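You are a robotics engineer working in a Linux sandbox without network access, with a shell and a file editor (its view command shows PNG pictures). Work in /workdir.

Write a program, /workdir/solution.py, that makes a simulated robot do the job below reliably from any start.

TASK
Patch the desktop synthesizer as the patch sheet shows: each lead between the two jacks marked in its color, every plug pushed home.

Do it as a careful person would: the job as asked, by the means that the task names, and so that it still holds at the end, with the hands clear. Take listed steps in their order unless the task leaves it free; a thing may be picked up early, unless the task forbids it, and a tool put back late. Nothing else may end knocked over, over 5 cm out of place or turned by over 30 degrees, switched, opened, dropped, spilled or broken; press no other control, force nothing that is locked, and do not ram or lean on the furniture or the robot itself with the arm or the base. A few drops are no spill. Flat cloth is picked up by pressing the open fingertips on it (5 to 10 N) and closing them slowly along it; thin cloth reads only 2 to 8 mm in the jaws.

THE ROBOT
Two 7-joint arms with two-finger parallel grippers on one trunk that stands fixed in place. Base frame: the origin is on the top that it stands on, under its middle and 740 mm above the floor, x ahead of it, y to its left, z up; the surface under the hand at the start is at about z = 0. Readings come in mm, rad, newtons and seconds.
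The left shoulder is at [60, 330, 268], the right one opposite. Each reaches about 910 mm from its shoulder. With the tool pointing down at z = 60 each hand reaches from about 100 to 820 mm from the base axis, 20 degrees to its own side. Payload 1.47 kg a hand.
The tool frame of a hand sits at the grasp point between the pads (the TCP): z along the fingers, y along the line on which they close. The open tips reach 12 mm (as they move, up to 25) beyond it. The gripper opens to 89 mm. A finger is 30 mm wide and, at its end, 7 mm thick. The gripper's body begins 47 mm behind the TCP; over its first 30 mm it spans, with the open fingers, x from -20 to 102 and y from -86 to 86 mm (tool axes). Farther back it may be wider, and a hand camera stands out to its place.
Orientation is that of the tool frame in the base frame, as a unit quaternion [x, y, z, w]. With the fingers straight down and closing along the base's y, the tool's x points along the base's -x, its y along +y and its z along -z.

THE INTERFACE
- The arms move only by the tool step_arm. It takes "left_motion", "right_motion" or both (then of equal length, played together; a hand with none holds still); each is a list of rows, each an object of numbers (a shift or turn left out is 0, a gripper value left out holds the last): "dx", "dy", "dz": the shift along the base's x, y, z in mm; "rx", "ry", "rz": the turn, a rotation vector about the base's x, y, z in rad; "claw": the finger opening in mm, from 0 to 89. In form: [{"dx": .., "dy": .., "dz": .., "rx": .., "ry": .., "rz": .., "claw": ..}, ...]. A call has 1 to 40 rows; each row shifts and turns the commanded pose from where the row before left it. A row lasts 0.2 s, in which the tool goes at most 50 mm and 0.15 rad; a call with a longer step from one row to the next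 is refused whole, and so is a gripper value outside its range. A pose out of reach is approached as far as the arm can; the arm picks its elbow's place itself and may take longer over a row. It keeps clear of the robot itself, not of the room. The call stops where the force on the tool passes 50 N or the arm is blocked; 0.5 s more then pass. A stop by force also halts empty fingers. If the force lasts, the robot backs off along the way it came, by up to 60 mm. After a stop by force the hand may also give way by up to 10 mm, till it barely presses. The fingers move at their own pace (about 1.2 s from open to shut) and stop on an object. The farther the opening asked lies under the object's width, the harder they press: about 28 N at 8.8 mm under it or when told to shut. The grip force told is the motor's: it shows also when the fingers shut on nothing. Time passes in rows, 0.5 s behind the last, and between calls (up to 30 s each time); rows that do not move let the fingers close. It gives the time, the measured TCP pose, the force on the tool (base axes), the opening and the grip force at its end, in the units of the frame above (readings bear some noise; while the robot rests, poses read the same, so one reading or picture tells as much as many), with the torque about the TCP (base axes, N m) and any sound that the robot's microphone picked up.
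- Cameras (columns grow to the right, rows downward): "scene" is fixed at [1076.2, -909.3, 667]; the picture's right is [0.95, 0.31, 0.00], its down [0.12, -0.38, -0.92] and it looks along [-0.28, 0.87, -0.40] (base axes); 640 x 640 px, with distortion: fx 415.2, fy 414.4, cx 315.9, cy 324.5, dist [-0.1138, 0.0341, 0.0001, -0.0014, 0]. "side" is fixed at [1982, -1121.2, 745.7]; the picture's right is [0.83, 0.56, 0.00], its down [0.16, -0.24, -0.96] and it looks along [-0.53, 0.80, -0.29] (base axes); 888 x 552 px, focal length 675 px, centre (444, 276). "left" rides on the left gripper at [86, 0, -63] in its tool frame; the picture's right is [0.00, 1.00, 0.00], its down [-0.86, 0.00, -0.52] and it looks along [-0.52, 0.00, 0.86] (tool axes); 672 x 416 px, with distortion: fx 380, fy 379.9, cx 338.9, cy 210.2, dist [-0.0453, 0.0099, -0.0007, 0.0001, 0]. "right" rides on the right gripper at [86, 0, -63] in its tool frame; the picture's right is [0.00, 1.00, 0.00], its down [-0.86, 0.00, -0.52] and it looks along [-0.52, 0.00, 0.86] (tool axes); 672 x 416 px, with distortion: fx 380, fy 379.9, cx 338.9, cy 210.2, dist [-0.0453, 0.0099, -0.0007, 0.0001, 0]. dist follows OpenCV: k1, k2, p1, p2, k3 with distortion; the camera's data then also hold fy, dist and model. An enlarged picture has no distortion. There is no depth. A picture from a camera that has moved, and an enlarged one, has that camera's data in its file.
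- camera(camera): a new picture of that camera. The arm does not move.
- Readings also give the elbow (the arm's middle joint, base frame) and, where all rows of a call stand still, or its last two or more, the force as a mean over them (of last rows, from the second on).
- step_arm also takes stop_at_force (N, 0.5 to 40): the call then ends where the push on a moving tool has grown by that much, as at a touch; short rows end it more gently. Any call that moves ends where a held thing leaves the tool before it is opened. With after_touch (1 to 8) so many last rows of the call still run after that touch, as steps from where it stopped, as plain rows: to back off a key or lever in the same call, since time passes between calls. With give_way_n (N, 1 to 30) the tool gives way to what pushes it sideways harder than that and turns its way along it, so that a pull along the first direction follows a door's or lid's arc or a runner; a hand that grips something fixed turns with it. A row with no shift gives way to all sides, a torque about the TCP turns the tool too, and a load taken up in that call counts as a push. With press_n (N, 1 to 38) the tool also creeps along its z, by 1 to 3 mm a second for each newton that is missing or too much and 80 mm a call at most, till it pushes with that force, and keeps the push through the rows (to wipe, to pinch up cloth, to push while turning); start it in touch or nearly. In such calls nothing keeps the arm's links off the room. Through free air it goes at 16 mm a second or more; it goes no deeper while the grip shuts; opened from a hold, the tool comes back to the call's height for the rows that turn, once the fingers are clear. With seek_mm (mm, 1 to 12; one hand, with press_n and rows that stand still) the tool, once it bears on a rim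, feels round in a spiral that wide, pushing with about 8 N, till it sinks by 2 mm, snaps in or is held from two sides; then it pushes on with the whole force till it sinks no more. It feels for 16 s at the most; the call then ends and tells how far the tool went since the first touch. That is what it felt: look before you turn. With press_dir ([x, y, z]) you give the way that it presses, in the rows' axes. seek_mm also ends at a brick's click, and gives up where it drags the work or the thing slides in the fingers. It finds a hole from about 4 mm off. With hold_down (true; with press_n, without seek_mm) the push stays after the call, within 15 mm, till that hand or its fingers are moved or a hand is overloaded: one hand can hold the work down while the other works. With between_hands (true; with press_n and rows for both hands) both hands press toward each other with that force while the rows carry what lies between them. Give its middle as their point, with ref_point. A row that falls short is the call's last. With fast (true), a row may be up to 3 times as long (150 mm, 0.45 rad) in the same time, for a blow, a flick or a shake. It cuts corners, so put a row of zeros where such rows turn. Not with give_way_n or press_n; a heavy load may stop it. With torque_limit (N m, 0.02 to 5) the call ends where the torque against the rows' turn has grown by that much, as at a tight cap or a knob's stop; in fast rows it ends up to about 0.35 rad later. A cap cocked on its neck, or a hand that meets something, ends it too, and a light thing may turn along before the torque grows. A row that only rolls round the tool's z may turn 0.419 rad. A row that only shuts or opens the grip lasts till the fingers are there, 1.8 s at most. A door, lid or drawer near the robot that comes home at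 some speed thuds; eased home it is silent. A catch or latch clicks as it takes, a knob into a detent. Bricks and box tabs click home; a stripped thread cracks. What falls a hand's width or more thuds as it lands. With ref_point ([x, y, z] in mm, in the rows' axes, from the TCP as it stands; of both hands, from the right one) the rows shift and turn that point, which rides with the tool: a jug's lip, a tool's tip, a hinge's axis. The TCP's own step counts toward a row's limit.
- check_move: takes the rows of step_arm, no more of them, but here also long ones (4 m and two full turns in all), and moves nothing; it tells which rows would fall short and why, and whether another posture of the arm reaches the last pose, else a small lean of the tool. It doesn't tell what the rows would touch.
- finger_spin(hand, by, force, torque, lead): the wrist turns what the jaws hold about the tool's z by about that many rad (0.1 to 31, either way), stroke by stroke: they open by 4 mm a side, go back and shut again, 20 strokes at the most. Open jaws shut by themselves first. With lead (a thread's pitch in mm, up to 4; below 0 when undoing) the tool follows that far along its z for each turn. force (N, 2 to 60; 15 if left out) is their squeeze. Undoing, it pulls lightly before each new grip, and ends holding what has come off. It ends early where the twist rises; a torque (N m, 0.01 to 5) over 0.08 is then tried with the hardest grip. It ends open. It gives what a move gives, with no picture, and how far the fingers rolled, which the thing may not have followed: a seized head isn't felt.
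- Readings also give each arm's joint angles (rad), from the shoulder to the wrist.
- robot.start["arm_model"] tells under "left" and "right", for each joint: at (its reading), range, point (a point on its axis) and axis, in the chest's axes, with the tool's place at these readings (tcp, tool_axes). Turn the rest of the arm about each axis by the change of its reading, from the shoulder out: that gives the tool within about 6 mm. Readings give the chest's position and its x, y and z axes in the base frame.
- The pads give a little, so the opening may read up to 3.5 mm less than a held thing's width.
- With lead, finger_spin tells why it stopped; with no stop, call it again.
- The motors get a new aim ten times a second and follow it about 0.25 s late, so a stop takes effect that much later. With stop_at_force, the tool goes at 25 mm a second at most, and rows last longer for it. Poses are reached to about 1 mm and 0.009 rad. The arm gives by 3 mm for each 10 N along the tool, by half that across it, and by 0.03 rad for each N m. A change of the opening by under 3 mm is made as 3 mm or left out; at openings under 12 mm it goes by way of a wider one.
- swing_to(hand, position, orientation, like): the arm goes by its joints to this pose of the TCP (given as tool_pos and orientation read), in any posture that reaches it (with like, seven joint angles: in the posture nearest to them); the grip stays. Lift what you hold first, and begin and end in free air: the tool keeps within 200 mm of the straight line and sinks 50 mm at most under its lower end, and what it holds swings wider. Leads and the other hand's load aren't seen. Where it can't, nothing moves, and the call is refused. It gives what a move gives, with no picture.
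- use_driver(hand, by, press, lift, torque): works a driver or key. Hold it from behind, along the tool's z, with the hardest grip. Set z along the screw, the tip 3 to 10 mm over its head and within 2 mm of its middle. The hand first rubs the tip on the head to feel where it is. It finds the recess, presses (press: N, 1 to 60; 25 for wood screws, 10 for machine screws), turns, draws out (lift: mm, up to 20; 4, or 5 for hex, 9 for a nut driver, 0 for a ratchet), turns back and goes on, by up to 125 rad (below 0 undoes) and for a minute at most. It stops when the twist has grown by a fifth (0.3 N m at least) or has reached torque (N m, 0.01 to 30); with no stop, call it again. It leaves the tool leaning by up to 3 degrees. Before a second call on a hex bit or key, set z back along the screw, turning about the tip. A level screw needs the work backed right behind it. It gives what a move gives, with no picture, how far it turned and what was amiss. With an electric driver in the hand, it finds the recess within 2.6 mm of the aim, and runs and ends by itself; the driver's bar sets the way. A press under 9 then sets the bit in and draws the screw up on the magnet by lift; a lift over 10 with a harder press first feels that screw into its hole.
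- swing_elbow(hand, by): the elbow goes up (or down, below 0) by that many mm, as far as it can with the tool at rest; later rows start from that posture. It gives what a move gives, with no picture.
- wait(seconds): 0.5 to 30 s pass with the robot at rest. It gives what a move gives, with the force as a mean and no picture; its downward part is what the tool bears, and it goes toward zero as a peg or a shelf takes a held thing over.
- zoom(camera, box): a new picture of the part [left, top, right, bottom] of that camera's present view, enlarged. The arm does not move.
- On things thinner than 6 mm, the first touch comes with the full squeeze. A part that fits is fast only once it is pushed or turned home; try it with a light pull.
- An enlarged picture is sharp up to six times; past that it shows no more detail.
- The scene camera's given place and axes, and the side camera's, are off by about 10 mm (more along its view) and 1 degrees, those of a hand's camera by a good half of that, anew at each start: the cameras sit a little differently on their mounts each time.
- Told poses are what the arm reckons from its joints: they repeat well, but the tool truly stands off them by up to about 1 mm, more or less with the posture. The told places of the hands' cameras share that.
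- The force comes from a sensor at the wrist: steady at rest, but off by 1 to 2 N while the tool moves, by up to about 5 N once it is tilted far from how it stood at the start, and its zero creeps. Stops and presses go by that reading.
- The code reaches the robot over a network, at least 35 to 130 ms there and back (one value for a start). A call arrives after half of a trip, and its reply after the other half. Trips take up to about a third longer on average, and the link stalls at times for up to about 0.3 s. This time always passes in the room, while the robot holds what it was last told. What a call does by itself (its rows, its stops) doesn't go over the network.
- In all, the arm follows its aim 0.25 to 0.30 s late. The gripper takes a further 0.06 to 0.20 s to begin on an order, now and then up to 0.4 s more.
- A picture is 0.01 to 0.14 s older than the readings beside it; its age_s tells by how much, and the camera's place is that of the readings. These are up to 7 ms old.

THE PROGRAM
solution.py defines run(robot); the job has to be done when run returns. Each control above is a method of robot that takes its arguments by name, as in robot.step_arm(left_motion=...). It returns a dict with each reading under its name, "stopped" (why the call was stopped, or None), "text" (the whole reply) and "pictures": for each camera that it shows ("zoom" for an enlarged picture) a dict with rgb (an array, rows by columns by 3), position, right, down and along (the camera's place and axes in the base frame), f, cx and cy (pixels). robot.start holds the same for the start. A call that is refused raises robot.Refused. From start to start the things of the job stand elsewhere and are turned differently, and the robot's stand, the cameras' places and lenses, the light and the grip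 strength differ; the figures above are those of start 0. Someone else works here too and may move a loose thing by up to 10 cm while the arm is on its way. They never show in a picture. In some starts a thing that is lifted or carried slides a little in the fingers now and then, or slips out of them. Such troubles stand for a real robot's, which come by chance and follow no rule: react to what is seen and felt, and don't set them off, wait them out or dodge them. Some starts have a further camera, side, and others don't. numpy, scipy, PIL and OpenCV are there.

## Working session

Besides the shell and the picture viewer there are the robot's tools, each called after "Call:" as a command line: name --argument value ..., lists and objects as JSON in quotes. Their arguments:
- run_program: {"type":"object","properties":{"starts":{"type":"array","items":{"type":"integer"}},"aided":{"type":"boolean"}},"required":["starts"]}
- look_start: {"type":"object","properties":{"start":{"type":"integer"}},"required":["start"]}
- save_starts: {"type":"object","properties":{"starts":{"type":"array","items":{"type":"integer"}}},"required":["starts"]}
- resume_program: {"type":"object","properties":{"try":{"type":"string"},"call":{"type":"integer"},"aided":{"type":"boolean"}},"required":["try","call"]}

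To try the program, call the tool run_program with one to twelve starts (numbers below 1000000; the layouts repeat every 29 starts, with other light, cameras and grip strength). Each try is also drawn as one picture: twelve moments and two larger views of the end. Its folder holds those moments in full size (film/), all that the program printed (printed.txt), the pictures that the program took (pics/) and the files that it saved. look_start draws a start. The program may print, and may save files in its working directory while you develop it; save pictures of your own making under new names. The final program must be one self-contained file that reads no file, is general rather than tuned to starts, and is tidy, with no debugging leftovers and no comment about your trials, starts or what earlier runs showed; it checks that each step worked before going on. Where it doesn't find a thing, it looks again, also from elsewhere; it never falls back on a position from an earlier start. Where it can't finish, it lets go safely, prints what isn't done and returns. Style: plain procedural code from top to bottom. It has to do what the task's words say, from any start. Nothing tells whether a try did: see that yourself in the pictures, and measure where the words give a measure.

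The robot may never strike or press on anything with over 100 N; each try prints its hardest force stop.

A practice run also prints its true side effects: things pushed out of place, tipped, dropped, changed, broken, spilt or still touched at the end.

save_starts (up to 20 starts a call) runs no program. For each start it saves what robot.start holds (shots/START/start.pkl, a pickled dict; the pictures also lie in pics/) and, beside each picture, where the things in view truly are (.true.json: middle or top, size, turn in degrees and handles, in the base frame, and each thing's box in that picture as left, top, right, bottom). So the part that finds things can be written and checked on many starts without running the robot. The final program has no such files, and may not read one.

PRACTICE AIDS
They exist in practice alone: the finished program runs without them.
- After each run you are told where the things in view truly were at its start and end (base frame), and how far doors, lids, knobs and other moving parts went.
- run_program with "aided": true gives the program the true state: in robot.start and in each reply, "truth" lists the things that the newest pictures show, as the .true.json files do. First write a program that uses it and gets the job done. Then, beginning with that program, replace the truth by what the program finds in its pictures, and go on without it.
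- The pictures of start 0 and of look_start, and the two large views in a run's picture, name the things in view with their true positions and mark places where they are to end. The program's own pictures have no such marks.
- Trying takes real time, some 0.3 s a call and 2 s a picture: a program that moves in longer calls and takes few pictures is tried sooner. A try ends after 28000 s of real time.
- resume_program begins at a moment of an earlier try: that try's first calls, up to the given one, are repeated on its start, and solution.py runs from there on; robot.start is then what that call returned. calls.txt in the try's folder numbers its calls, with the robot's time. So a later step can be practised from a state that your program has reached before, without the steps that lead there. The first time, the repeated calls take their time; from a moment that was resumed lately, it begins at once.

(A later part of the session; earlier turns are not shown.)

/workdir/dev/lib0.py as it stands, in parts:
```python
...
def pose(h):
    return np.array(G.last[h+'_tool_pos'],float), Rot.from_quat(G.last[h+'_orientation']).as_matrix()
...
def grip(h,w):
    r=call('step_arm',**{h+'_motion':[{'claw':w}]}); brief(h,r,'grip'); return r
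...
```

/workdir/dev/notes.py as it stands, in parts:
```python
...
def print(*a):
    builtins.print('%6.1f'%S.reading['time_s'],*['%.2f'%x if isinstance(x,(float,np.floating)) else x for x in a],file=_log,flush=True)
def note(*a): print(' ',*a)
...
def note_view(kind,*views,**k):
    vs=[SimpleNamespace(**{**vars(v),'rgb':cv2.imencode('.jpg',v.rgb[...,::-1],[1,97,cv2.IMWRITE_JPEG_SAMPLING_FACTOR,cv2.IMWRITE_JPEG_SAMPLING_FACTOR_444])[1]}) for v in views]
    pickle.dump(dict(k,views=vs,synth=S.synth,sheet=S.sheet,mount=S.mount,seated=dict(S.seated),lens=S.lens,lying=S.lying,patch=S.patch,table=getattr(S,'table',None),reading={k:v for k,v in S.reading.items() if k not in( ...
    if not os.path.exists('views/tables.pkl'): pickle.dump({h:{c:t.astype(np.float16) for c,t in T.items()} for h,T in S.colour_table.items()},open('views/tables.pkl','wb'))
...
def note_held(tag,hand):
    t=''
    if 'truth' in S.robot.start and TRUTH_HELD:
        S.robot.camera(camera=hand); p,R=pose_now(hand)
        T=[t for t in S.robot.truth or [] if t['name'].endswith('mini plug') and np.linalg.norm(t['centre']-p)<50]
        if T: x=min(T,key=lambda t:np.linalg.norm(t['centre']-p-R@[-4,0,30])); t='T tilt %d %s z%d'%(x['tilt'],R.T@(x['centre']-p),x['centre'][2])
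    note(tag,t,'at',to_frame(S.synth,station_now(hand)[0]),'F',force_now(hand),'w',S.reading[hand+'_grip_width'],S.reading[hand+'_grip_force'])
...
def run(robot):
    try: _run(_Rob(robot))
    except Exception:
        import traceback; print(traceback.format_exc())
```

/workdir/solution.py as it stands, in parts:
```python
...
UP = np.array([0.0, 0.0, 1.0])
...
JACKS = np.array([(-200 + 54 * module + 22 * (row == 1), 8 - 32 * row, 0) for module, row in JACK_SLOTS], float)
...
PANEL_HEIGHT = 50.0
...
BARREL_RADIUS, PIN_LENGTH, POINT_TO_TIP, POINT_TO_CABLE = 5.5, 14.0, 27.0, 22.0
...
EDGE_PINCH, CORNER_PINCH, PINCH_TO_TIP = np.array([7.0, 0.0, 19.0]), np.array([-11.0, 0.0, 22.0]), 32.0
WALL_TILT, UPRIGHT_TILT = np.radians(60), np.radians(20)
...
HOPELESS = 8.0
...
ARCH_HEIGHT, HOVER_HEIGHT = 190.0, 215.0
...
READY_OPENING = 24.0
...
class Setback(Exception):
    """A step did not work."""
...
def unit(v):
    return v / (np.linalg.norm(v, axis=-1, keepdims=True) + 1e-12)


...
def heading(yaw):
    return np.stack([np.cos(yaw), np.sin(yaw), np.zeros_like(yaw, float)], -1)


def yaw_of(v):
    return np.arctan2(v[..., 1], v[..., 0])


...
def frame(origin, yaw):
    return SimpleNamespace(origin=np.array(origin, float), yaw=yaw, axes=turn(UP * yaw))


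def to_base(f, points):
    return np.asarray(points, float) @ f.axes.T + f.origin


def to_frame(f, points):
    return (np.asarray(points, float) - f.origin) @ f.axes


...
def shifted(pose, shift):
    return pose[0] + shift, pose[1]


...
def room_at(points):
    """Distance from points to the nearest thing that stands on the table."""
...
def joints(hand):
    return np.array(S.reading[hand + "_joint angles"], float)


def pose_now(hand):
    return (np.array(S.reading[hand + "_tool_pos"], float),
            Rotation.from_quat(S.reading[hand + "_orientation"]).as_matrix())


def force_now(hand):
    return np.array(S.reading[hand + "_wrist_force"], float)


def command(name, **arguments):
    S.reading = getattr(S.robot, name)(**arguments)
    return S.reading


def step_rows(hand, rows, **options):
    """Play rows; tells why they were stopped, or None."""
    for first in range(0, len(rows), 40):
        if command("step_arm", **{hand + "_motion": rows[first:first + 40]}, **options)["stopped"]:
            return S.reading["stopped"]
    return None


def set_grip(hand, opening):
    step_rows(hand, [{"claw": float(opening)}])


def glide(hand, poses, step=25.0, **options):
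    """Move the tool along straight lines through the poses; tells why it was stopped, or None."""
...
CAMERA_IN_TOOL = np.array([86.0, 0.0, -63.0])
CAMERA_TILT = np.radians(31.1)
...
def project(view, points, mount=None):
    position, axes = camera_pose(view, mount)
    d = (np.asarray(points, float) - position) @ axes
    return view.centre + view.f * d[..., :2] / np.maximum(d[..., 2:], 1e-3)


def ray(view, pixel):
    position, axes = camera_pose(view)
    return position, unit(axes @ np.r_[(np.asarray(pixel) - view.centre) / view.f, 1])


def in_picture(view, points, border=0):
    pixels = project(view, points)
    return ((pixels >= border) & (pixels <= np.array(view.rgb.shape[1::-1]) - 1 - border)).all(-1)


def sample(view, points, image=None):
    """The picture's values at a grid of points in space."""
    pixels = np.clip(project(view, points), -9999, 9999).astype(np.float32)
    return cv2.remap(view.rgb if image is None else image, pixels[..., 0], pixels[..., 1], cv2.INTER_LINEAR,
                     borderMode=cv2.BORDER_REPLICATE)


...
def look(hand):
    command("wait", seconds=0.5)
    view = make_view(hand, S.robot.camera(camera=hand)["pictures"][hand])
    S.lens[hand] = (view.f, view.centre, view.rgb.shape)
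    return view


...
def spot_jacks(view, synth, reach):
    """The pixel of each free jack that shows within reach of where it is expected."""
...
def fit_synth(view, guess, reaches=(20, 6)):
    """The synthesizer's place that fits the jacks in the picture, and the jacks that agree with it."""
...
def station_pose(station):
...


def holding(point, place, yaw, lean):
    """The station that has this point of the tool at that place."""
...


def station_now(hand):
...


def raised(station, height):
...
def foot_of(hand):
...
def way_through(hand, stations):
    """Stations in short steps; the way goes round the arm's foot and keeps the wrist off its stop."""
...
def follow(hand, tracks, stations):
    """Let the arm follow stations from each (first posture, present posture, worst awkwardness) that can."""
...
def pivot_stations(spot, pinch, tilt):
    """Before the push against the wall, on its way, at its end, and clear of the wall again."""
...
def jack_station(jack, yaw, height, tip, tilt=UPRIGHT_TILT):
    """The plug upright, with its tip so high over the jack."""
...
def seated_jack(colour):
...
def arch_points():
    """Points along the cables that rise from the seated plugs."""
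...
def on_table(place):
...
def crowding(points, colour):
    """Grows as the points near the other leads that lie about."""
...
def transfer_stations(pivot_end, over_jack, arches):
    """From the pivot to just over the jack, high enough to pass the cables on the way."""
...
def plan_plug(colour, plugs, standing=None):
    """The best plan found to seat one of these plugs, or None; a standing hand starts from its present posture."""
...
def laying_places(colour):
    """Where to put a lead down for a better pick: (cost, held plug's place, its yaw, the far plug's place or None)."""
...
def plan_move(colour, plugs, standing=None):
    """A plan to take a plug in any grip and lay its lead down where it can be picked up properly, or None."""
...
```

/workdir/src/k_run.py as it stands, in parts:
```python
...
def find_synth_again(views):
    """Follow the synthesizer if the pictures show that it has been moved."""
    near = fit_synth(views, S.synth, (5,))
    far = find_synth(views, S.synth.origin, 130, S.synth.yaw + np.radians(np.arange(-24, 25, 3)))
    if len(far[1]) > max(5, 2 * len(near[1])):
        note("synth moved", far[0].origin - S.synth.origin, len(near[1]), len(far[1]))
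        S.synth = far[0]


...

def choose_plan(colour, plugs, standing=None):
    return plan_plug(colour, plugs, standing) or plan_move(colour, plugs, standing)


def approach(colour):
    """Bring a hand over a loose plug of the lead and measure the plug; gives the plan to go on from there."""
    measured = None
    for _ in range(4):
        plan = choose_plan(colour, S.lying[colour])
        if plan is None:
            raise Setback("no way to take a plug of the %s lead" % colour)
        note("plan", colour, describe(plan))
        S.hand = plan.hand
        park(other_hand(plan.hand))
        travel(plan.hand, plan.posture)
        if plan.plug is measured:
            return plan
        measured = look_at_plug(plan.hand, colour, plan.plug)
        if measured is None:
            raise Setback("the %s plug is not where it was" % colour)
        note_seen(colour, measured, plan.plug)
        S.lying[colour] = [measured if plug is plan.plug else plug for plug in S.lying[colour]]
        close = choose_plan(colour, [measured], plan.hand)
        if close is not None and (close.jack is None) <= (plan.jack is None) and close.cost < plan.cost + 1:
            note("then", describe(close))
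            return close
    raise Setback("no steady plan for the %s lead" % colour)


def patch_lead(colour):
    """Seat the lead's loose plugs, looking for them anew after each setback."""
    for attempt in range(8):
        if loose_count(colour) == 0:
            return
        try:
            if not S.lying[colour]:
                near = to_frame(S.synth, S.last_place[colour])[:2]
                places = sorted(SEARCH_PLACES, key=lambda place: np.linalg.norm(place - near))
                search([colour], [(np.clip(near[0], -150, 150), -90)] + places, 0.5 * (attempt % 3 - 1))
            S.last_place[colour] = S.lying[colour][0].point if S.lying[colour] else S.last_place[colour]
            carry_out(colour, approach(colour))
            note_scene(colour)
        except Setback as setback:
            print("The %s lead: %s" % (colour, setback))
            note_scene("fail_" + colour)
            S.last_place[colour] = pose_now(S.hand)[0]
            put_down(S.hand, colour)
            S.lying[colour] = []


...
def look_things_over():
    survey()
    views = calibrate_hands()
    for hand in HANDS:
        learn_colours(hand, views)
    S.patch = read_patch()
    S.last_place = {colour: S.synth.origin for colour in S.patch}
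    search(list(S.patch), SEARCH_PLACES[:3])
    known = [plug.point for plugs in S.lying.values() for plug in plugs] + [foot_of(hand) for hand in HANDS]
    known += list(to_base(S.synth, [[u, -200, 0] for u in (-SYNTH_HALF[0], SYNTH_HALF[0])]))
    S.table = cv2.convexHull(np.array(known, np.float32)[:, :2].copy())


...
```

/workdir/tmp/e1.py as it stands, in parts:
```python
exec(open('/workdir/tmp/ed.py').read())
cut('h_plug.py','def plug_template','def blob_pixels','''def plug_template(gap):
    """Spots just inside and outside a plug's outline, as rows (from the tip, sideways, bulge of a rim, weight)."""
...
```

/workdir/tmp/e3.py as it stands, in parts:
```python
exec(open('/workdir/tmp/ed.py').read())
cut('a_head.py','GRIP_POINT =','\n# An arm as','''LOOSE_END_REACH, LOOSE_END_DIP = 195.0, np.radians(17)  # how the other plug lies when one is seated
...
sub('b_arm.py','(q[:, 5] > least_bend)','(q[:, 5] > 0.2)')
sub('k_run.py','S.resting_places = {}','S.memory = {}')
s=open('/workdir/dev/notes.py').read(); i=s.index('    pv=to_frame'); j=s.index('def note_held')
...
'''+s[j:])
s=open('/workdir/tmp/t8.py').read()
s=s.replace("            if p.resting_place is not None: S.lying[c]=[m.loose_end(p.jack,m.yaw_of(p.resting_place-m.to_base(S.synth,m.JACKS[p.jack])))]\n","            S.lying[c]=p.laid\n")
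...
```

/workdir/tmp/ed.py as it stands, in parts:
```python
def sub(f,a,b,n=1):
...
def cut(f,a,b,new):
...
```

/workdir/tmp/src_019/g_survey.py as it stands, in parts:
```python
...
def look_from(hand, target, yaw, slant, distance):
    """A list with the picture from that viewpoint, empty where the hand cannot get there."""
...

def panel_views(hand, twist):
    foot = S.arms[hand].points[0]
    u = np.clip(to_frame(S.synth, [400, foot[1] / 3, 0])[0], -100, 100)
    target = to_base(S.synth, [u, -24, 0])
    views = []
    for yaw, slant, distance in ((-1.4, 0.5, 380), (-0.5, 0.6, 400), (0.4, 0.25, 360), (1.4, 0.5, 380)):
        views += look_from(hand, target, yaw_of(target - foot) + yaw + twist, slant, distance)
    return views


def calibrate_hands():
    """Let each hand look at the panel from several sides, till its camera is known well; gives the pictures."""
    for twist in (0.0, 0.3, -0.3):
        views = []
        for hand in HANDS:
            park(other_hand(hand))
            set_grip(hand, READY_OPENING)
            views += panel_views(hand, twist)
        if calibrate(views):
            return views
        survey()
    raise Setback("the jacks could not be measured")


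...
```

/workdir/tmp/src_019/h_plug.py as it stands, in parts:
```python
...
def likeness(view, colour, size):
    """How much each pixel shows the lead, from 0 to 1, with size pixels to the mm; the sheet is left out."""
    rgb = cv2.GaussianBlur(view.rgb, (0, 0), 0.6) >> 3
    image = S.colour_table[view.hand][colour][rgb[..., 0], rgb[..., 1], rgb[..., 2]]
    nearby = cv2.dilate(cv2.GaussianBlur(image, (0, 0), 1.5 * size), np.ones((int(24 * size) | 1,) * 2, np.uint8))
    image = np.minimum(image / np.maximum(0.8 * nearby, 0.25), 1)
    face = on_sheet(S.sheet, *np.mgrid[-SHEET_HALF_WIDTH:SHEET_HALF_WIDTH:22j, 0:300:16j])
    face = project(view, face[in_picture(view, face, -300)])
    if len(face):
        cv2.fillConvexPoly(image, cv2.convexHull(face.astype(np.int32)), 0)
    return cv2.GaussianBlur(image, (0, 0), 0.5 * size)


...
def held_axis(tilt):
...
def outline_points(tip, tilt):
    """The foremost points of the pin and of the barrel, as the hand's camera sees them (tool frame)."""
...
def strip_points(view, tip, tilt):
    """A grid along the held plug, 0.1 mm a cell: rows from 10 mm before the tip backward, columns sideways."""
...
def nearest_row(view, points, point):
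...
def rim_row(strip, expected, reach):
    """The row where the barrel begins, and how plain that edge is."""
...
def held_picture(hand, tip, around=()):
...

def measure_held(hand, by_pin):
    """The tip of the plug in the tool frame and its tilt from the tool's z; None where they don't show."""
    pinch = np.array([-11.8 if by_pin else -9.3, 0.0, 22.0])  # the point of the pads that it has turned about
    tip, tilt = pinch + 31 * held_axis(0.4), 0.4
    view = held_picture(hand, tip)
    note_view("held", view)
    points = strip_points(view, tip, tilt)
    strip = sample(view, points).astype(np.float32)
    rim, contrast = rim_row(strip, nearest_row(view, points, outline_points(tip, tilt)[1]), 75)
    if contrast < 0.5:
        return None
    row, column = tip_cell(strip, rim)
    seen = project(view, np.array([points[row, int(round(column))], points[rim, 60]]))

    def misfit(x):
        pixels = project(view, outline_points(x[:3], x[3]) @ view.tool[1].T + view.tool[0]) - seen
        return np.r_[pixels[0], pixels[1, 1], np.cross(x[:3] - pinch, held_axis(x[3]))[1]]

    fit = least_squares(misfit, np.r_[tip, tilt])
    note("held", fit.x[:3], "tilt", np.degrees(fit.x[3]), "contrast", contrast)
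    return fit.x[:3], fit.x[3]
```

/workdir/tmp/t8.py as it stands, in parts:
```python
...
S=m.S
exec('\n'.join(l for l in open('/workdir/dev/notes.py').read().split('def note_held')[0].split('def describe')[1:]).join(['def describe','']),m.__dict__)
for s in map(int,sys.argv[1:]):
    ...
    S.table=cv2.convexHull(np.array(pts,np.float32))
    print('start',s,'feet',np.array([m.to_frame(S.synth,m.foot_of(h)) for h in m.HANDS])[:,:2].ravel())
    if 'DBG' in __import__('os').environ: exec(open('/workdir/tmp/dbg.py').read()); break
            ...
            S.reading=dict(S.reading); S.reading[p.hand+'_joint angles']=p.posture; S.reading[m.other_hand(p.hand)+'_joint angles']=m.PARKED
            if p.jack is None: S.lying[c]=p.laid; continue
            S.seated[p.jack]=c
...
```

```bash
cd /workdir && cat > src/j_handle.py <<'E'

# ---------------------------------------------------------------- handling a plug

def go_along(hand, way, step=25.0, **options):
    """Move along the stations; anything that stops the hand is a setback."""
    stopped = glide(hand, [station_pose(station) for station in way], step, **options)
    if stopped:
        raise Setback("the hand was stopped: " + stopped)


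def can_follow(hand, way):
    q = joints(hand)[None]
    return len(follow(hand, (q, q, np.zeros(1)), way)[0]) > 0


def settle(hand, pose, tolerance):
    """Correct what is left of the way to a pose close by."""
    for _ in range(4):
        if np.linalg.norm(pose_now(hand)[0] - pose[0]) > tolerance:
            glide(hand, [pose], 4)


def check_grip(hand):
    width = S.reading[hand + "_grip_width"]
    if not 9 < width < 2 * BARREL_RADIUS + 2:
        raise Setback("the fingers hold no plug (%.1f mm)" % width)


def pick_up(plan):
    """The fingertips go down round the barrel, or till they feel what it lies on."""
    hand, pick = plan.hand, plan.pick
    above = raised(pick, pick[0][2] + 18)
    go_along(hand, way_through(hand, [station_now(hand), raised(pick, HOVER_HEIGHT), above]), 35)
    command("wait", seconds=0.5)
    settle(hand, station_pose(above), 1.2)
    if glide(hand, [station_pose(pick)], 3, stop_at_force=4):
        note("touched at", (pose_now(hand)[0] - station_pose(pick)[0]))
        glide(hand, [shifted(pose_now(hand), UP)])
    else:
        settle(hand, station_pose(pick), 0.8)
    set_grip(hand, 0)
    note_held("picked", hand)
    check_grip(hand)


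def stand_up(plan):
    """Turn the plug in the fingers against the wall; gives its tip and tilt in the tool."""
    hand, pinch, tilt, further = plan.hand, plan.grip.pinch, plan.grip.tilt, 0.0
    for attempt in range(4):
        start, middle, end, clear = [station_pose(station) for station in pivot_stations(plan.spot, pinch, tilt)]
        glide(hand, [start], 6, stop_at_force=8)
        note_held("start", hand)
        stopped = glide(hand, [middle, shifted(end, further * heading(plan.spot[1]))], 4, stop_at_force=16)
        note_held("turned %s" % bool(stopped), hand)
        check_grip(hand)
        glide(hand, [clear], 8)
        held = measure_held(hand, pinch)
        tilt = plan.grip.tilt + 0.15 if held is None else held[1]
        if np.radians(4) < tilt < UPRIGHT_TILT + 0.11 + 0.04 * attempt:
            return held
        if tilt < 0.8 and not stopped:
            further = min(6.0, further + PINCH_TO_TIP * (np.sin(tilt) - np.sin(UPRIGHT_TILT)))
    raise Setback("the plug did not stand up in the fingers")


def aim(hand, jack, tip, tilt):
    """Where the camera sees the jack, and where the tip is now that the plug may have slid a little."""
    place = to_base(S.synth, JACKS[jack])
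    view = held_picture(hand, tip, place + 17 * np.array([[1, 1, 0], [1, -1, 0], [-1, 1, 0], [-1, -1, 0]]))
    note_view("aim", view, jack=jack, tip=tip, tilt=tilt)
    points = strip_points(view, tip, tilt)
    expected = nearest_row(view, points, outline_points(tip, tilt)[1])
    slid = (expected - rim_row(sample(view, points).astype(np.float32), expected, 45)[0]) / 10
    spots = {number: pixel for number, pixel in spot_jacks(view, S.synth, 8).items() if number == jack}
    if not spots:
        view = look(hand)
        spots = fit_synth(view, S.synth, (12, 5))[1]
    if not spots:
        raise Setback("the jack is not where it was")
    offsets = []
    for number, pixel in spots.items():
        camera, sight = ray(view, pixel)
        offsets.append(camera + sight * (place[2] - camera[2]) / sight[2] - to_base(S.synth, JACKS[number]))
    offset = np.median(offsets, 0)
    note("aim slid", slid, "hole offset", offset, len(spots))
    S.synth = frame(S.synth.origin + 0.3 * offset, S.synth.yaw)
    return place + offset, tip + 1.3 * slid * held_axis(tilt) * (abs(slid) > 0.5)


def tip_depth(hand, tip, hole):
    position, axes = pose_now(hand)
    return (hole - position - axes @ tip)[2]


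def enter(hand, tip, hole):
    """Feel for the panel beside the jack, which tells how far off the tip is, and put the pin in; gives the tip."""
    axes = pose_now(hand)[1]

    def over(place, height):
        return place + height * UP - axes @ tip, axes

    beside = hole + 5 * axes[:, 1]
    glide(hand, [over(beside, 4.5)], 4)
    if not glide(hand, [over(beside, -7)], 1.2, stop_at_force=3):
        raise Setback("the pin did not meet the panel")
    sight = unit(tip - CAMERA_IN_TOOL)
    note("touch", tip_depth(hand, tip, hole), force_now(hand) - S.force_zero)
    tip = tip + sight * (tip_depth(hand, tip, hole) / (axes @ sight)[2])
    glide(hand, [shifted(pose_now(hand), 4 * UP), over(hole, 4)], 4)
    for height in (2.8, 1.6):
        glide(hand, [over(hole, height)], 2)
    glide(hand, [over(hole, -5.5)], 1.2, stop_at_force=5)
    note("entered", tip_depth(hand, tip, hole), force_now(hand) - S.force_zero)
    if tip_depth(hand, tip, hole) < 2.5:
        step_rows(hand, [{}] * 2, press_n=9, press_dir=[0, 0, -1], seek_mm=3)
        note("sought", tip_depth(hand, tip, hole), force_now(hand) - S.force_zero)
    return tip


def press(hand, most, travel_limit):
    """Push down in steps, giving way sideways, till the plug snaps in; tells whether it did."""
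    height, snapped, waited = pose_now(hand)[0][2], False, 0
    while not snapped and waited < 4 and height - pose_now(hand)[0][2] < travel_limit:
        force = force_now(hand) - S.force_zero
        down = np.clip(0.35 * (most - force[2]), 0, 2.2)
        waited += down < 1
        if step_rows(hand, [dict(dx=0.22 * force[0], dy=0.22 * force[1], dz=-down)]):
            break
        snapped = "snap" in S.reading["text"]
    note("press %.1f" % (height - pose_now(hand)[0][2]), force_now(hand) - S.force_zero, snapped)
    for _ in range(2):
        force = force_now(hand) - S.force_zero
        if np.linalg.norm(force) > 5:
            step_rows(hand, [dict(dx=0.15 * force[0], dy=0.15 * force[1], dz=0.27 * force[2])])
    return snapped


def push_in(plan, tip, tilt):
    """Put the held plug into the jack and press it home, with a new grip if it slides or sticks."""
    hand, jack = plan.hand, plan.jack
    for attempt in range(3):
        go_along(hand, [jack_station(jack, plan.yaw, 9, tip, tilt)], 5, stop_at_force=6)
        check_grip(hand)
        hole, tip = aim(hand, jack, tip, tilt)
        S.force_zero = force_now(hand)
        tip = enter(hand, tip, hole)
        if tip_depth(hand, tip, hole) > 2.5:
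            break
        glide(hand, [shifted(pose_now(hand), 20 * UP)], 5)
        held = measure_held(hand, plan.grip.pinch)
        if held is None or attempt == 2 or not 0 < held[1] < 0.6:
            raise Setback("the pin did not find the jack")
        tip, tilt = held
    note_held("in", hand)
    if press(hand, 30, PIN_LENGTH + 2.5 - tip_depth(hand, tip, hole)):
        return
    note_held("stuck", hand)
    for _ in range(2):
        set_grip(hand, READY_OPENING)
        glide(hand, [station_pose(holding(EDGE_PINCH, hole + 20 * UP, plan.yaw, -tilt))], 3, stop_at_force=8)
        set_grip(hand, 0)
        note_held("regrip", hand)
        check_grip(hand)
        if press(hand, 42, 11):
            return
    raise Setback("the plug did not go home")


def let_go(hand):
    set_grip(hand, READY_OPENING)
    here = station_now(hand)
    go_along(hand, [raised(here, here[0][2] + 30)], 10)
    go_along(hand, [raised(here, max(HOVER_HEIGHT, here[0][2] + 30))])


def carry_out(colour, plan):
    hand = plan.hand
    pick_up(plan)
    go_along(hand, plan.carry)
    check_grip(hand)
    if plan.jack is not None:
        tip, tilt = stand_up(plan)
        over = jack_station(plan.jack, plan.yaw, 24, tip, tilt)
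        go_along(hand, way_through(hand, transfer_stations(station_now(hand), over, arch_points())))
        push_in(plan, tip, tilt)
        S.seated[plan.jack] = colour
    S.lying[colour] = plan.laid
    let_go(hand)


def put_down(hand, colour):
    """After a setback: lay down near the synthesizer what the fingers may hold, and lift the hand clear."""
    if 1.5 < S.reading[hand + "_grip_width"] < READY_OPENING - 4:
        glide(hand, [shifted(pose_now(hand), 25 * UP)], 8)
        here = station_now(hand)
        high = raised(here, max(here[0][2], 180 if room_at(here[0][None] * [1, 1, 0])[0] < 0 else 115))
        places = [place[:3] for place in laying_places(colour)] if seated_jack(colour) is not None else []
        for u in range(-200, 201, 50):
            for v in (-190, -160, -130):
                place = to_base(S.synth, [u, v, 9 - PANEL_HEIGHT])
                cost = 2 * HOPELESS + np.linalg.norm((place - here[0])[:2]) / 60 + (v + 190) / 40 + crowding(place, colour)
                places += [(cost, place, yaw) for yaw in (here[1], S.synth.yaw - np.pi / 2) if on_table(place)]
        for _, place, yaw in sorted(places, key=lambda item: item[0]):
            down = place + 20 * UP, yaw, 0.25
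            way = way_through(hand, [here, high, raised(down, high[0][2]), raised(down, down[0][2] + 23)])
            if can_follow(hand, way + [down]):
                glide(hand, [station_pose(station) for station in way])
                glide(hand, [shifted(pose_now(hand), -23 * UP)], 5, stop_at_force=4)
                break
    set_grip(hand, READY_OPENING)
    here = station_now(hand)
    glide(hand, [station_pose(raised(here, max(HOVER_HEIGHT + 30, here[0][2])))], 15)
E
cat > tmp/e4.py <<'E'
exec(open('/workdir/tmp/ed.py').read())
sub('h_plug.py','def measure_held(hand, by_pin):','def measure_held(hand, pinch):')
sub('h_plug.py','''    pinch = np.array([-11.8 if by_pin else -9.3, 0.0, 22.0])  # the point of the pads that it has turned about
    tip, tilt = pinch + 31 * held_axis(0.4), 0.4''','''    tip, tilt = pinch + PINCH_TO_TIP * held_axis(0.4), 0.4''')
cut('g_survey.py','def panel_views','def calibrate_hands','''def look_nearer(hand):
    """A list with the picture from much nearer along the line of sight, empty where the hand cannot get there."""
    here = station_now(hand)
    sight = pose_now(hand)[1] @ [-np.sin(CAMERA_TILT), 0, np.cos(CAMERA_TILT)]
    near = here[0] + sight * (PANEL_HEIGHT + 65 - here[0][2]) / sight[2], *here[1:]
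    if not can_follow(hand, way_through(hand, [here, near])):
        return []
    go_along(hand, [near], 40)
    view = look(hand)
    go_along(hand, [here], 40)
    return [view]


def panel_views(hand, twist, near=False):
    u = np.clip(to_frame(S.synth, [400, foot_of(hand)[1] / 3, 0])[0], -100, 100)
    target = to_base(S.synth, [u, -24, 0])
    views = []
    for yaw, slant, distance in ((-1.4, 0.5, 380), (-0.5, 0.6, 400), (0.4, 0.25, 360), (1.4, 0.5, 380)):
        seen = look_from(hand, target, yaw_of(target - foot_of(hand)) + yaw + twist, slant, distance)
        views += seen + (look_nearer(hand) if seen and near and slant > 0.4 else [])
    return views


''')
sub('g_survey.py','views += panel_views(hand, twist)','views += panel_views(hand, twist, near=True)')
cut('k_run.py','def choose_plan','def approach','''def choose_plan(colour, plugs, standing=None):
    """Seat a plug if that is easy enough, else lay the lead down better; the more often it was moved, the less picky."""
    plan = plan_plug(colour, plugs, standing)
    if plan is None or seated_jack(colour) is not None and plan.cost > 6 + 2 * S.moves[colour]:
        move = plan_move(colour, plugs, standing)
        if plan is None or move is not None and move.cost < plan.cost - 1:
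            return move
    return plan


''')
sub('k_run.py','''            carry_out(colour, approach(colour))
''','''            plan = approach(colour)
            S.moves[colour] += plan.jack is None
            carry_out(colour, plan)
''')
sub('k_run.py','''    S.last_place = {''','''    S.moves = dict.fromkeys(S.patch, 0)
    S.last_place = {''')
sub('k_run.py','''    near = fit_synth(views, S.synth, (5,))
''','''    near = max(len(fit_synth(view, S.synth, (5,))[1]) for view in views)
''')
sub('k_run.py','max(5, 2 * len(near[1]))','max(5, 2 * near)')
sub('k_run.py','len(near[1]), len(far[1])','near, len(far[1])')
sub('h_plug.py','''    return cv2.GaussianBlur(image, (0, 0), 0.5 * size)
''','''    knobs = to_base(S.synth, [[u, v, z] for u in range(-212, 213, 53) for v in (30, 54) for z in (0, 15)])
    if colour == "white" and in_picture(view, knobs, -300).any():
        cv2.fillConvexPoly(image, cv2.convexHull(project(view, knobs[in_picture(view, knobs, -300)]).astype(np.int32)), 0)
    return cv2.GaussianBlur(image, (0, 0), 0.5 * size)
''')
s=open('/workdir/tmp/t8.py').read()
s=s.replace("    print('start',s,","    S.moves=dict.fromkeys(S.patch,0)\n    print('start',s,").replace("S.lying[c]=p.laid; continue","S.lying[c]=p.laid; S.moves[c]+=1; continue")
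open('/workdir/tmp/t8.py','w').write(s)
s=open('/workdir/dev/notes.py').read()
s=s.replace("""    except Exception:
""","""    except Exception as e:
        if type(e).__name__=='Enough': return print('enough')
""").replace("np.linalg.norm(t['centre']-p)<50","np.linalg.norm(t['centre']-p)<55")
open('/workdir/dev/notes.py','w').write(s)
E
python3 tmp/e4.py && printf 'NLEADS=3; TMAX=620\nGRIP_COST=(1.0,0.0)\n' > dev/n2.py && ./d.sh dev/n2.py dev/few.py && python3 -m pyflakes solution.py 2>&1 | head
```

```text
python3.13: No module named pyflakes
```

Call:
run_program --starts '[0,2,1,4]' --aided true

```text
start 0: the program ran to its end; ended at 735 s after 551 calls; force stops 0; side effects: skiff lead orange a on the floor; skiff lead orange b on the floor; picture: runs/020_start0/film.png
truly, at the start (base frame, mm): red mini lead middle [489.0, -176.0, 11.0]; red mini plug middle [643.0, -178.0, 14.0], turned -93.0 degrees; red mini plug middle [336.0, -174.0, 14.0], turned 87.0 degrees; orange mini lead middle [488.0, -240.0, 11.0]; orange mini plug middle [642.0, -242.0, 14.0], turned -93.0 degrees; orange mini plug middle [335.0, -238.0, 14.0], turned 87.0 degrees; yellow mini lead middle [481.0, 430.0, 11.0]; yellow mini plug middle [635.0, 426.0, 14.0], turned -94.0 degrees; yellow mini plug middle [328.0, 434.0, 14.0], turned 86.0 degrees; green mini lead middle [489.0, -208.0, 11.0]; green mini plug middle [642.0, -210.0, 14.0], turned -93.0 degrees; green mini plug middle [335.0, -206.0, 14.0], turned 87.0 degrees; blue mini lead middle [483.0, 494.0, 11.0]; blue mini plug middle [636.0, 490.0, 14.0], turned -94.0 degrees; purple mini lead middle [490.0, -144.0, 11.0]; purple mini plug middle [643.0, -146.0, 14.0], turned -93.0 degrees
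truly, at the end (base frame, mm): red mini lead middle [419.0, -55.0, 144.0]; red mini plug middle [382.0, -33.0, 58.0], turned -123.0 degrees; red mini plug middle [442.0, -91.0, 58.0], turned 29.0 degrees; orange mini lead middle [839.0, 33.0, -733.0]; orange mini plug middle [934.0, -58.0, -731.0], turned -176.0 degrees; orange mini plug middle [696.0, 26.0, -731.0], turned -66.0 degrees; yellow mini lead middle [481.0, 430.0, 11.0]; yellow mini plug middle [635.0, 426.0, 14.0], turned -94.0 degrees; yellow mini plug middle [328.0, 434.0, 14.0], turned 86.0 degrees; green mini lead middle [489.0, -208.0, 11.0]; green mini plug middle [642.0, -210.0, 14.0], turned -91.0 degrees; green mini plug middle [335.0, -206.0, 14.0], turned 87.0 degrees; blue mini lead middle [483.0, 494.0, 11.0]; blue mini plug middle [636.0, 490.0, 14.0], turned -94.0 degrees; blue mini plug middle [329.0, 498.0, 14.0], turned 86.0 degrees; purple mini lead middle [490.0, -144.0, 11.0]

start 2: the program ran to its end; ended at 624 s after 445 calls; force stops 0; side effects: none; picture: runs/020_start2/film.png
truly, at the start (base frame, mm): red mini lead middle [507.0, -374.0, 11.0]; red mini plug middle [660.0, -372.0, 14.0], turned -92.0 degrees; red mini plug middle [353.0, -376.0, 14.0], turned 88.0 degrees; orange mini lead middle [508.0, -438.0, 11.0]; orange mini plug middle [661.0, -436.0, 14.0], turned -92.0 degrees; orange mini plug middle [354.0, -440.0, 14.0], turned 88.0 degrees; yellow mini lead middle [485.0, 234.0, 11.0]; yellow mini plug middle [638.0, 234.0, 14.0], turned -92.0 degrees; green mini lead middle [507.0, -406.0, 11.0]; green mini plug middle [661.0, -404.0, 14.0], turned -92.0 degrees; green mini plug middle [354.0, -408.0, 14.0], turned 88.0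 degrees; blue mini lead middle [485.0, 298.0, 11.0]; blue mini plug middle [638.0, 298.0, 14.0], turned -92.0 degrees; purple mini lead middle [506.0, -342.0, 11.0]; purple mini plug middle [660.0, -340.0, 14.0], turned -92.0 degrees; purple mini plug middle [353.0, -344.0, 14.0], turned 88.0 degrees
truly, at the end (base frame, mm): red mini lead middle [569.0, -332.0, 11.0]; red mini plug middle [460.0, -308.0, 7.0], turned 41.0 degrees; red mini plug middle [615.0, -219.0, 6.0], turned -175.0 degrees; orange mini lead middle [508.0, -438.0, 11.0]; orange mini plug middle [661.0, -436.0, 14.0], turned -90.0 degrees; orange mini plug middle [354.0, -440.0, 14.0], turned 90.0 degrees; yellow mini lead middle [485.0, 234.0, 11.0]; yellow mini plug middle [638.0, 234.0, 14.0], turned -92.0 degrees; yellow mini plug middle [332.0, 234.0, 14.0], turned 88.0 degrees; green mini lead middle [507.0, -406.0, 11.0]; green mini plug middle [661.0, -404.0, 14.0], turned -89.0 degrees; green mini plug middle [354.0, -408.0, 14.0], turned 90.0 degrees; blue mini lead middle [485.0, 298.0, 11.0]; blue mini plug middle [638.0, 298.0, 14.0], turned -92.0 degrees; blue mini plug middle [332.0, 298.0, 14.0], turned 88.0 degrees; purple mini lead middle [507.0, -343.0, 11.0]

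start 1: the program ran to its end; ended at 627 s after 513 calls; force stops 0; side effects: none; picture: runs/020_start1/film.png
truly, at the start (base frame, mm): red mini lead middle [151.0, 140.0, 11.0]; red mini plug middle [-2.0, 148.0, 14.0], turned 84.0 degrees; red mini plug middle [304.0, 131.0, 14.0], turned -96.0 degrees; orange mini lead middle [155.0, 203.0, 11.0]; orange mini plug middle [1.0, 212.0, 14.0], turned 84.0 degrees; orange mini plug middle [308.0, 195.0, 14.0], turned -96.0 degrees; yellow mini lead middle [169.0, -490.0, 11.0]; yellow mini plug middle [15.0, -485.0, 14.0], turned 86.0 degrees; yellow mini plug middle [322.0, -495.0, 14.0], turned -94.0 degrees; green mini lead middle [153.0, 172.0, 11.0]; green mini plug middle [0.0, 180.0, 14.0], turned 84.0 degrees; green mini plug middle [306.0, 163.0, 14.0], turned -96.0 degrees; blue mini lead middle [167.0, -554.0, 11.0]; blue mini plug middle [13.0, -549.0, 14.0], turned 86.0 degrees; blue mini plug middle [320.0, -559.0, 14.0], turned -94.0 degrees; purple mini lead middle [149.0, 108.0, 11.0]
truly, at the end (base frame, mm): red mini lead middle [151.0, 140.0, 11.0]; red mini plug middle [-2.0, 148.0, 14.0], turned 84.0 degrees; red mini plug middle [304.0, 131.0, 14.0], turned -96.0 degrees; orange mini lead middle [155.0, 203.0, 11.0]; orange mini plug middle [1.0, 212.0, 14.0], turned 84.0 degrees; orange mini plug middle [308.0, 195.0, 14.0], turned -96.0 degrees; yellow mini lead middle [169.0, -490.0, 11.0]; yellow mini plug middle [15.0, -485.0, 14.0], turned 86.0 degrees; yellow mini plug middle [322.0, -495.0, 14.0], turned -94.0 degrees; green mini lead middle [153.0, 172.0, 11.0]; green mini plug middle [0.0, 180.0, 14.0], turned 84.0 degrees; green mini plug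 middle [306.0, 163.0, 14.0], turned -96.0 degrees; blue mini lead middle [150.0, -73.0, 3.0]; blue mini plug middle [118.0, -218.0, 6.0], turned 153.0 degrees; blue mini plug middle [98.0, 56.0, 6.0], turned -122.0 degrees; purple mini lead middle [149.0, 108.0, 11.0]

start 4: the program ran to its end; ended at 675 s after 514 calls; force stops 0; side effects: none; picture: runs/020_start4/film.png
truly, at the start (base frame, mm): red mini lead middle [142.0, 440.0, 11.0]; red mini plug middle [-12.0, 439.0, 14.0], turned 88.0 degrees; red mini plug middle [295.0, 440.0, 14.0], turned -93.0 degrees; orange mini lead middle [142.0, 504.0, 11.0]; orange mini plug middle [-12.0, 503.0, 14.0], turned 88.0 degrees; orange mini plug middle [295.0, 504.0, 14.0], turned -92.0 degrees; yellow mini lead middle [165.0, -184.0, 11.0]; yellow mini plug middle [11.0, -184.0, 14.0], turned 88.0 degrees; yellow mini plug middle [318.0, -184.0, 14.0], turned -92.0 degrees; green mini lead middle [142.0, 472.0, 11.0]; green mini plug middle [-12.0, 471.0, 14.0], turned 88.0 degrees; green mini plug middle [295.0, 472.0, 14.0], turned -92.0 degrees; blue mini lead middle [165.0, -248.0, 11.0]; blue mini plug middle [11.0, -248.0, 14.0], turned 88.0 degrees; blue mini plug middle [318.0, -248.0, 14.0], turned -92.0 degrees; purple mini lead middle [142.0, 408.0, 11.0]
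truly, at the end (base frame, mm): red mini lead middle [140.0, 113.0, 3.0]; red mini plug middle [131.0, 262.0, 6.0], turned -166.0 degrees; red mini plug middle [69.0, 2.0, 6.0], turned 102.0 degrees; orange mini lead middle [213.0, 127.0, 85.0]; orange mini plug middle [104.0, 104.0, 13.0], turned -56.0 degrees; orange mini plug middle [258.0, 203.0, 57.0], turned 12.0 degrees; yellow mini lead middle [165.0, -184.0, 11.0]; yellow mini plug middle [11.0, -184.0, 14.0], turned 88.0 degrees; yellow mini plug middle [318.0, -184.0, 14.0], turned -92.0 degrees; green mini lead middle [142.0, 472.0, 11.0]; green mini plug middle [-12.0, 471.0, 14.0], turned 89.0 degrees; green mini plug middle [295.0, 472.0, 14.0], turned -92.0 degrees; blue mini lead middle [165.0, -248.0, 11.0]; blue mini plug middle [11.0, -248.0, 14.0], turned 88.0 degrees; blue mini plug middle [318.0, -248.0, 14.0], turned -92.0 degrees; purple mini lead middle [142.0, 407.0, 11.0]
```

```bash
cd /workdir; ls; wc -l src/* dev/*; ls runs | tail -20
```

```text
b.sh
d.sh
dev
hv.py
l.sh
mont.py
p.sh
pics
runs
shots
solution.py
src
start0
sv.py
tmp
v.py
   131 src/a_head.py
   151 src/b_arm.py
   133 src/c_move.py
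    86 src/d_cam.py
   114 src/e_synth.py
    74 src/f_sheet.py
    94 src/g_survey.py
   201 src/h_plug.py
   412 src/i_plan.py
   212 src/j_handle.py
   182 src/k_run.py
     9 src/setup_dev.py
    23 dev/e1.py
    33 dev/e2.py
    20 dev/e3.py
    32 dev/e4.py
    20 dev/e5.py
    25 dev/e6.py
    37 dev/e7.py
    44 dev/e8.py
    24 dev/e9.py
    10 dev/few.py
    28 dev/kin.py
    71 dev/lib0.py
    41 dev/lib1.py
     5 dev/log.py
     2 dev/n2.py
    59 dev/notes.py
     2 dev/nul.py
    12 dev/quick.py
    20 dev/rec.py
    37 dev/t_aid.py
     6 dev/t_all.py
    26 dev/t_cal.py
    16 dev/t_survey.py
    12 dev/t_sw.py
    18 dev/truth.py
    52 dev/x1.py
  2474 total
016_start5
016_start6
016_start7
016_start8
017_start0
017_start6
018_start0
018_start116
018_start145
018_start29
018_start58
018_start87
019_start0
019_start1
019_start2
019_start5
020_start0
020_start1
020_start2
020_start4
```

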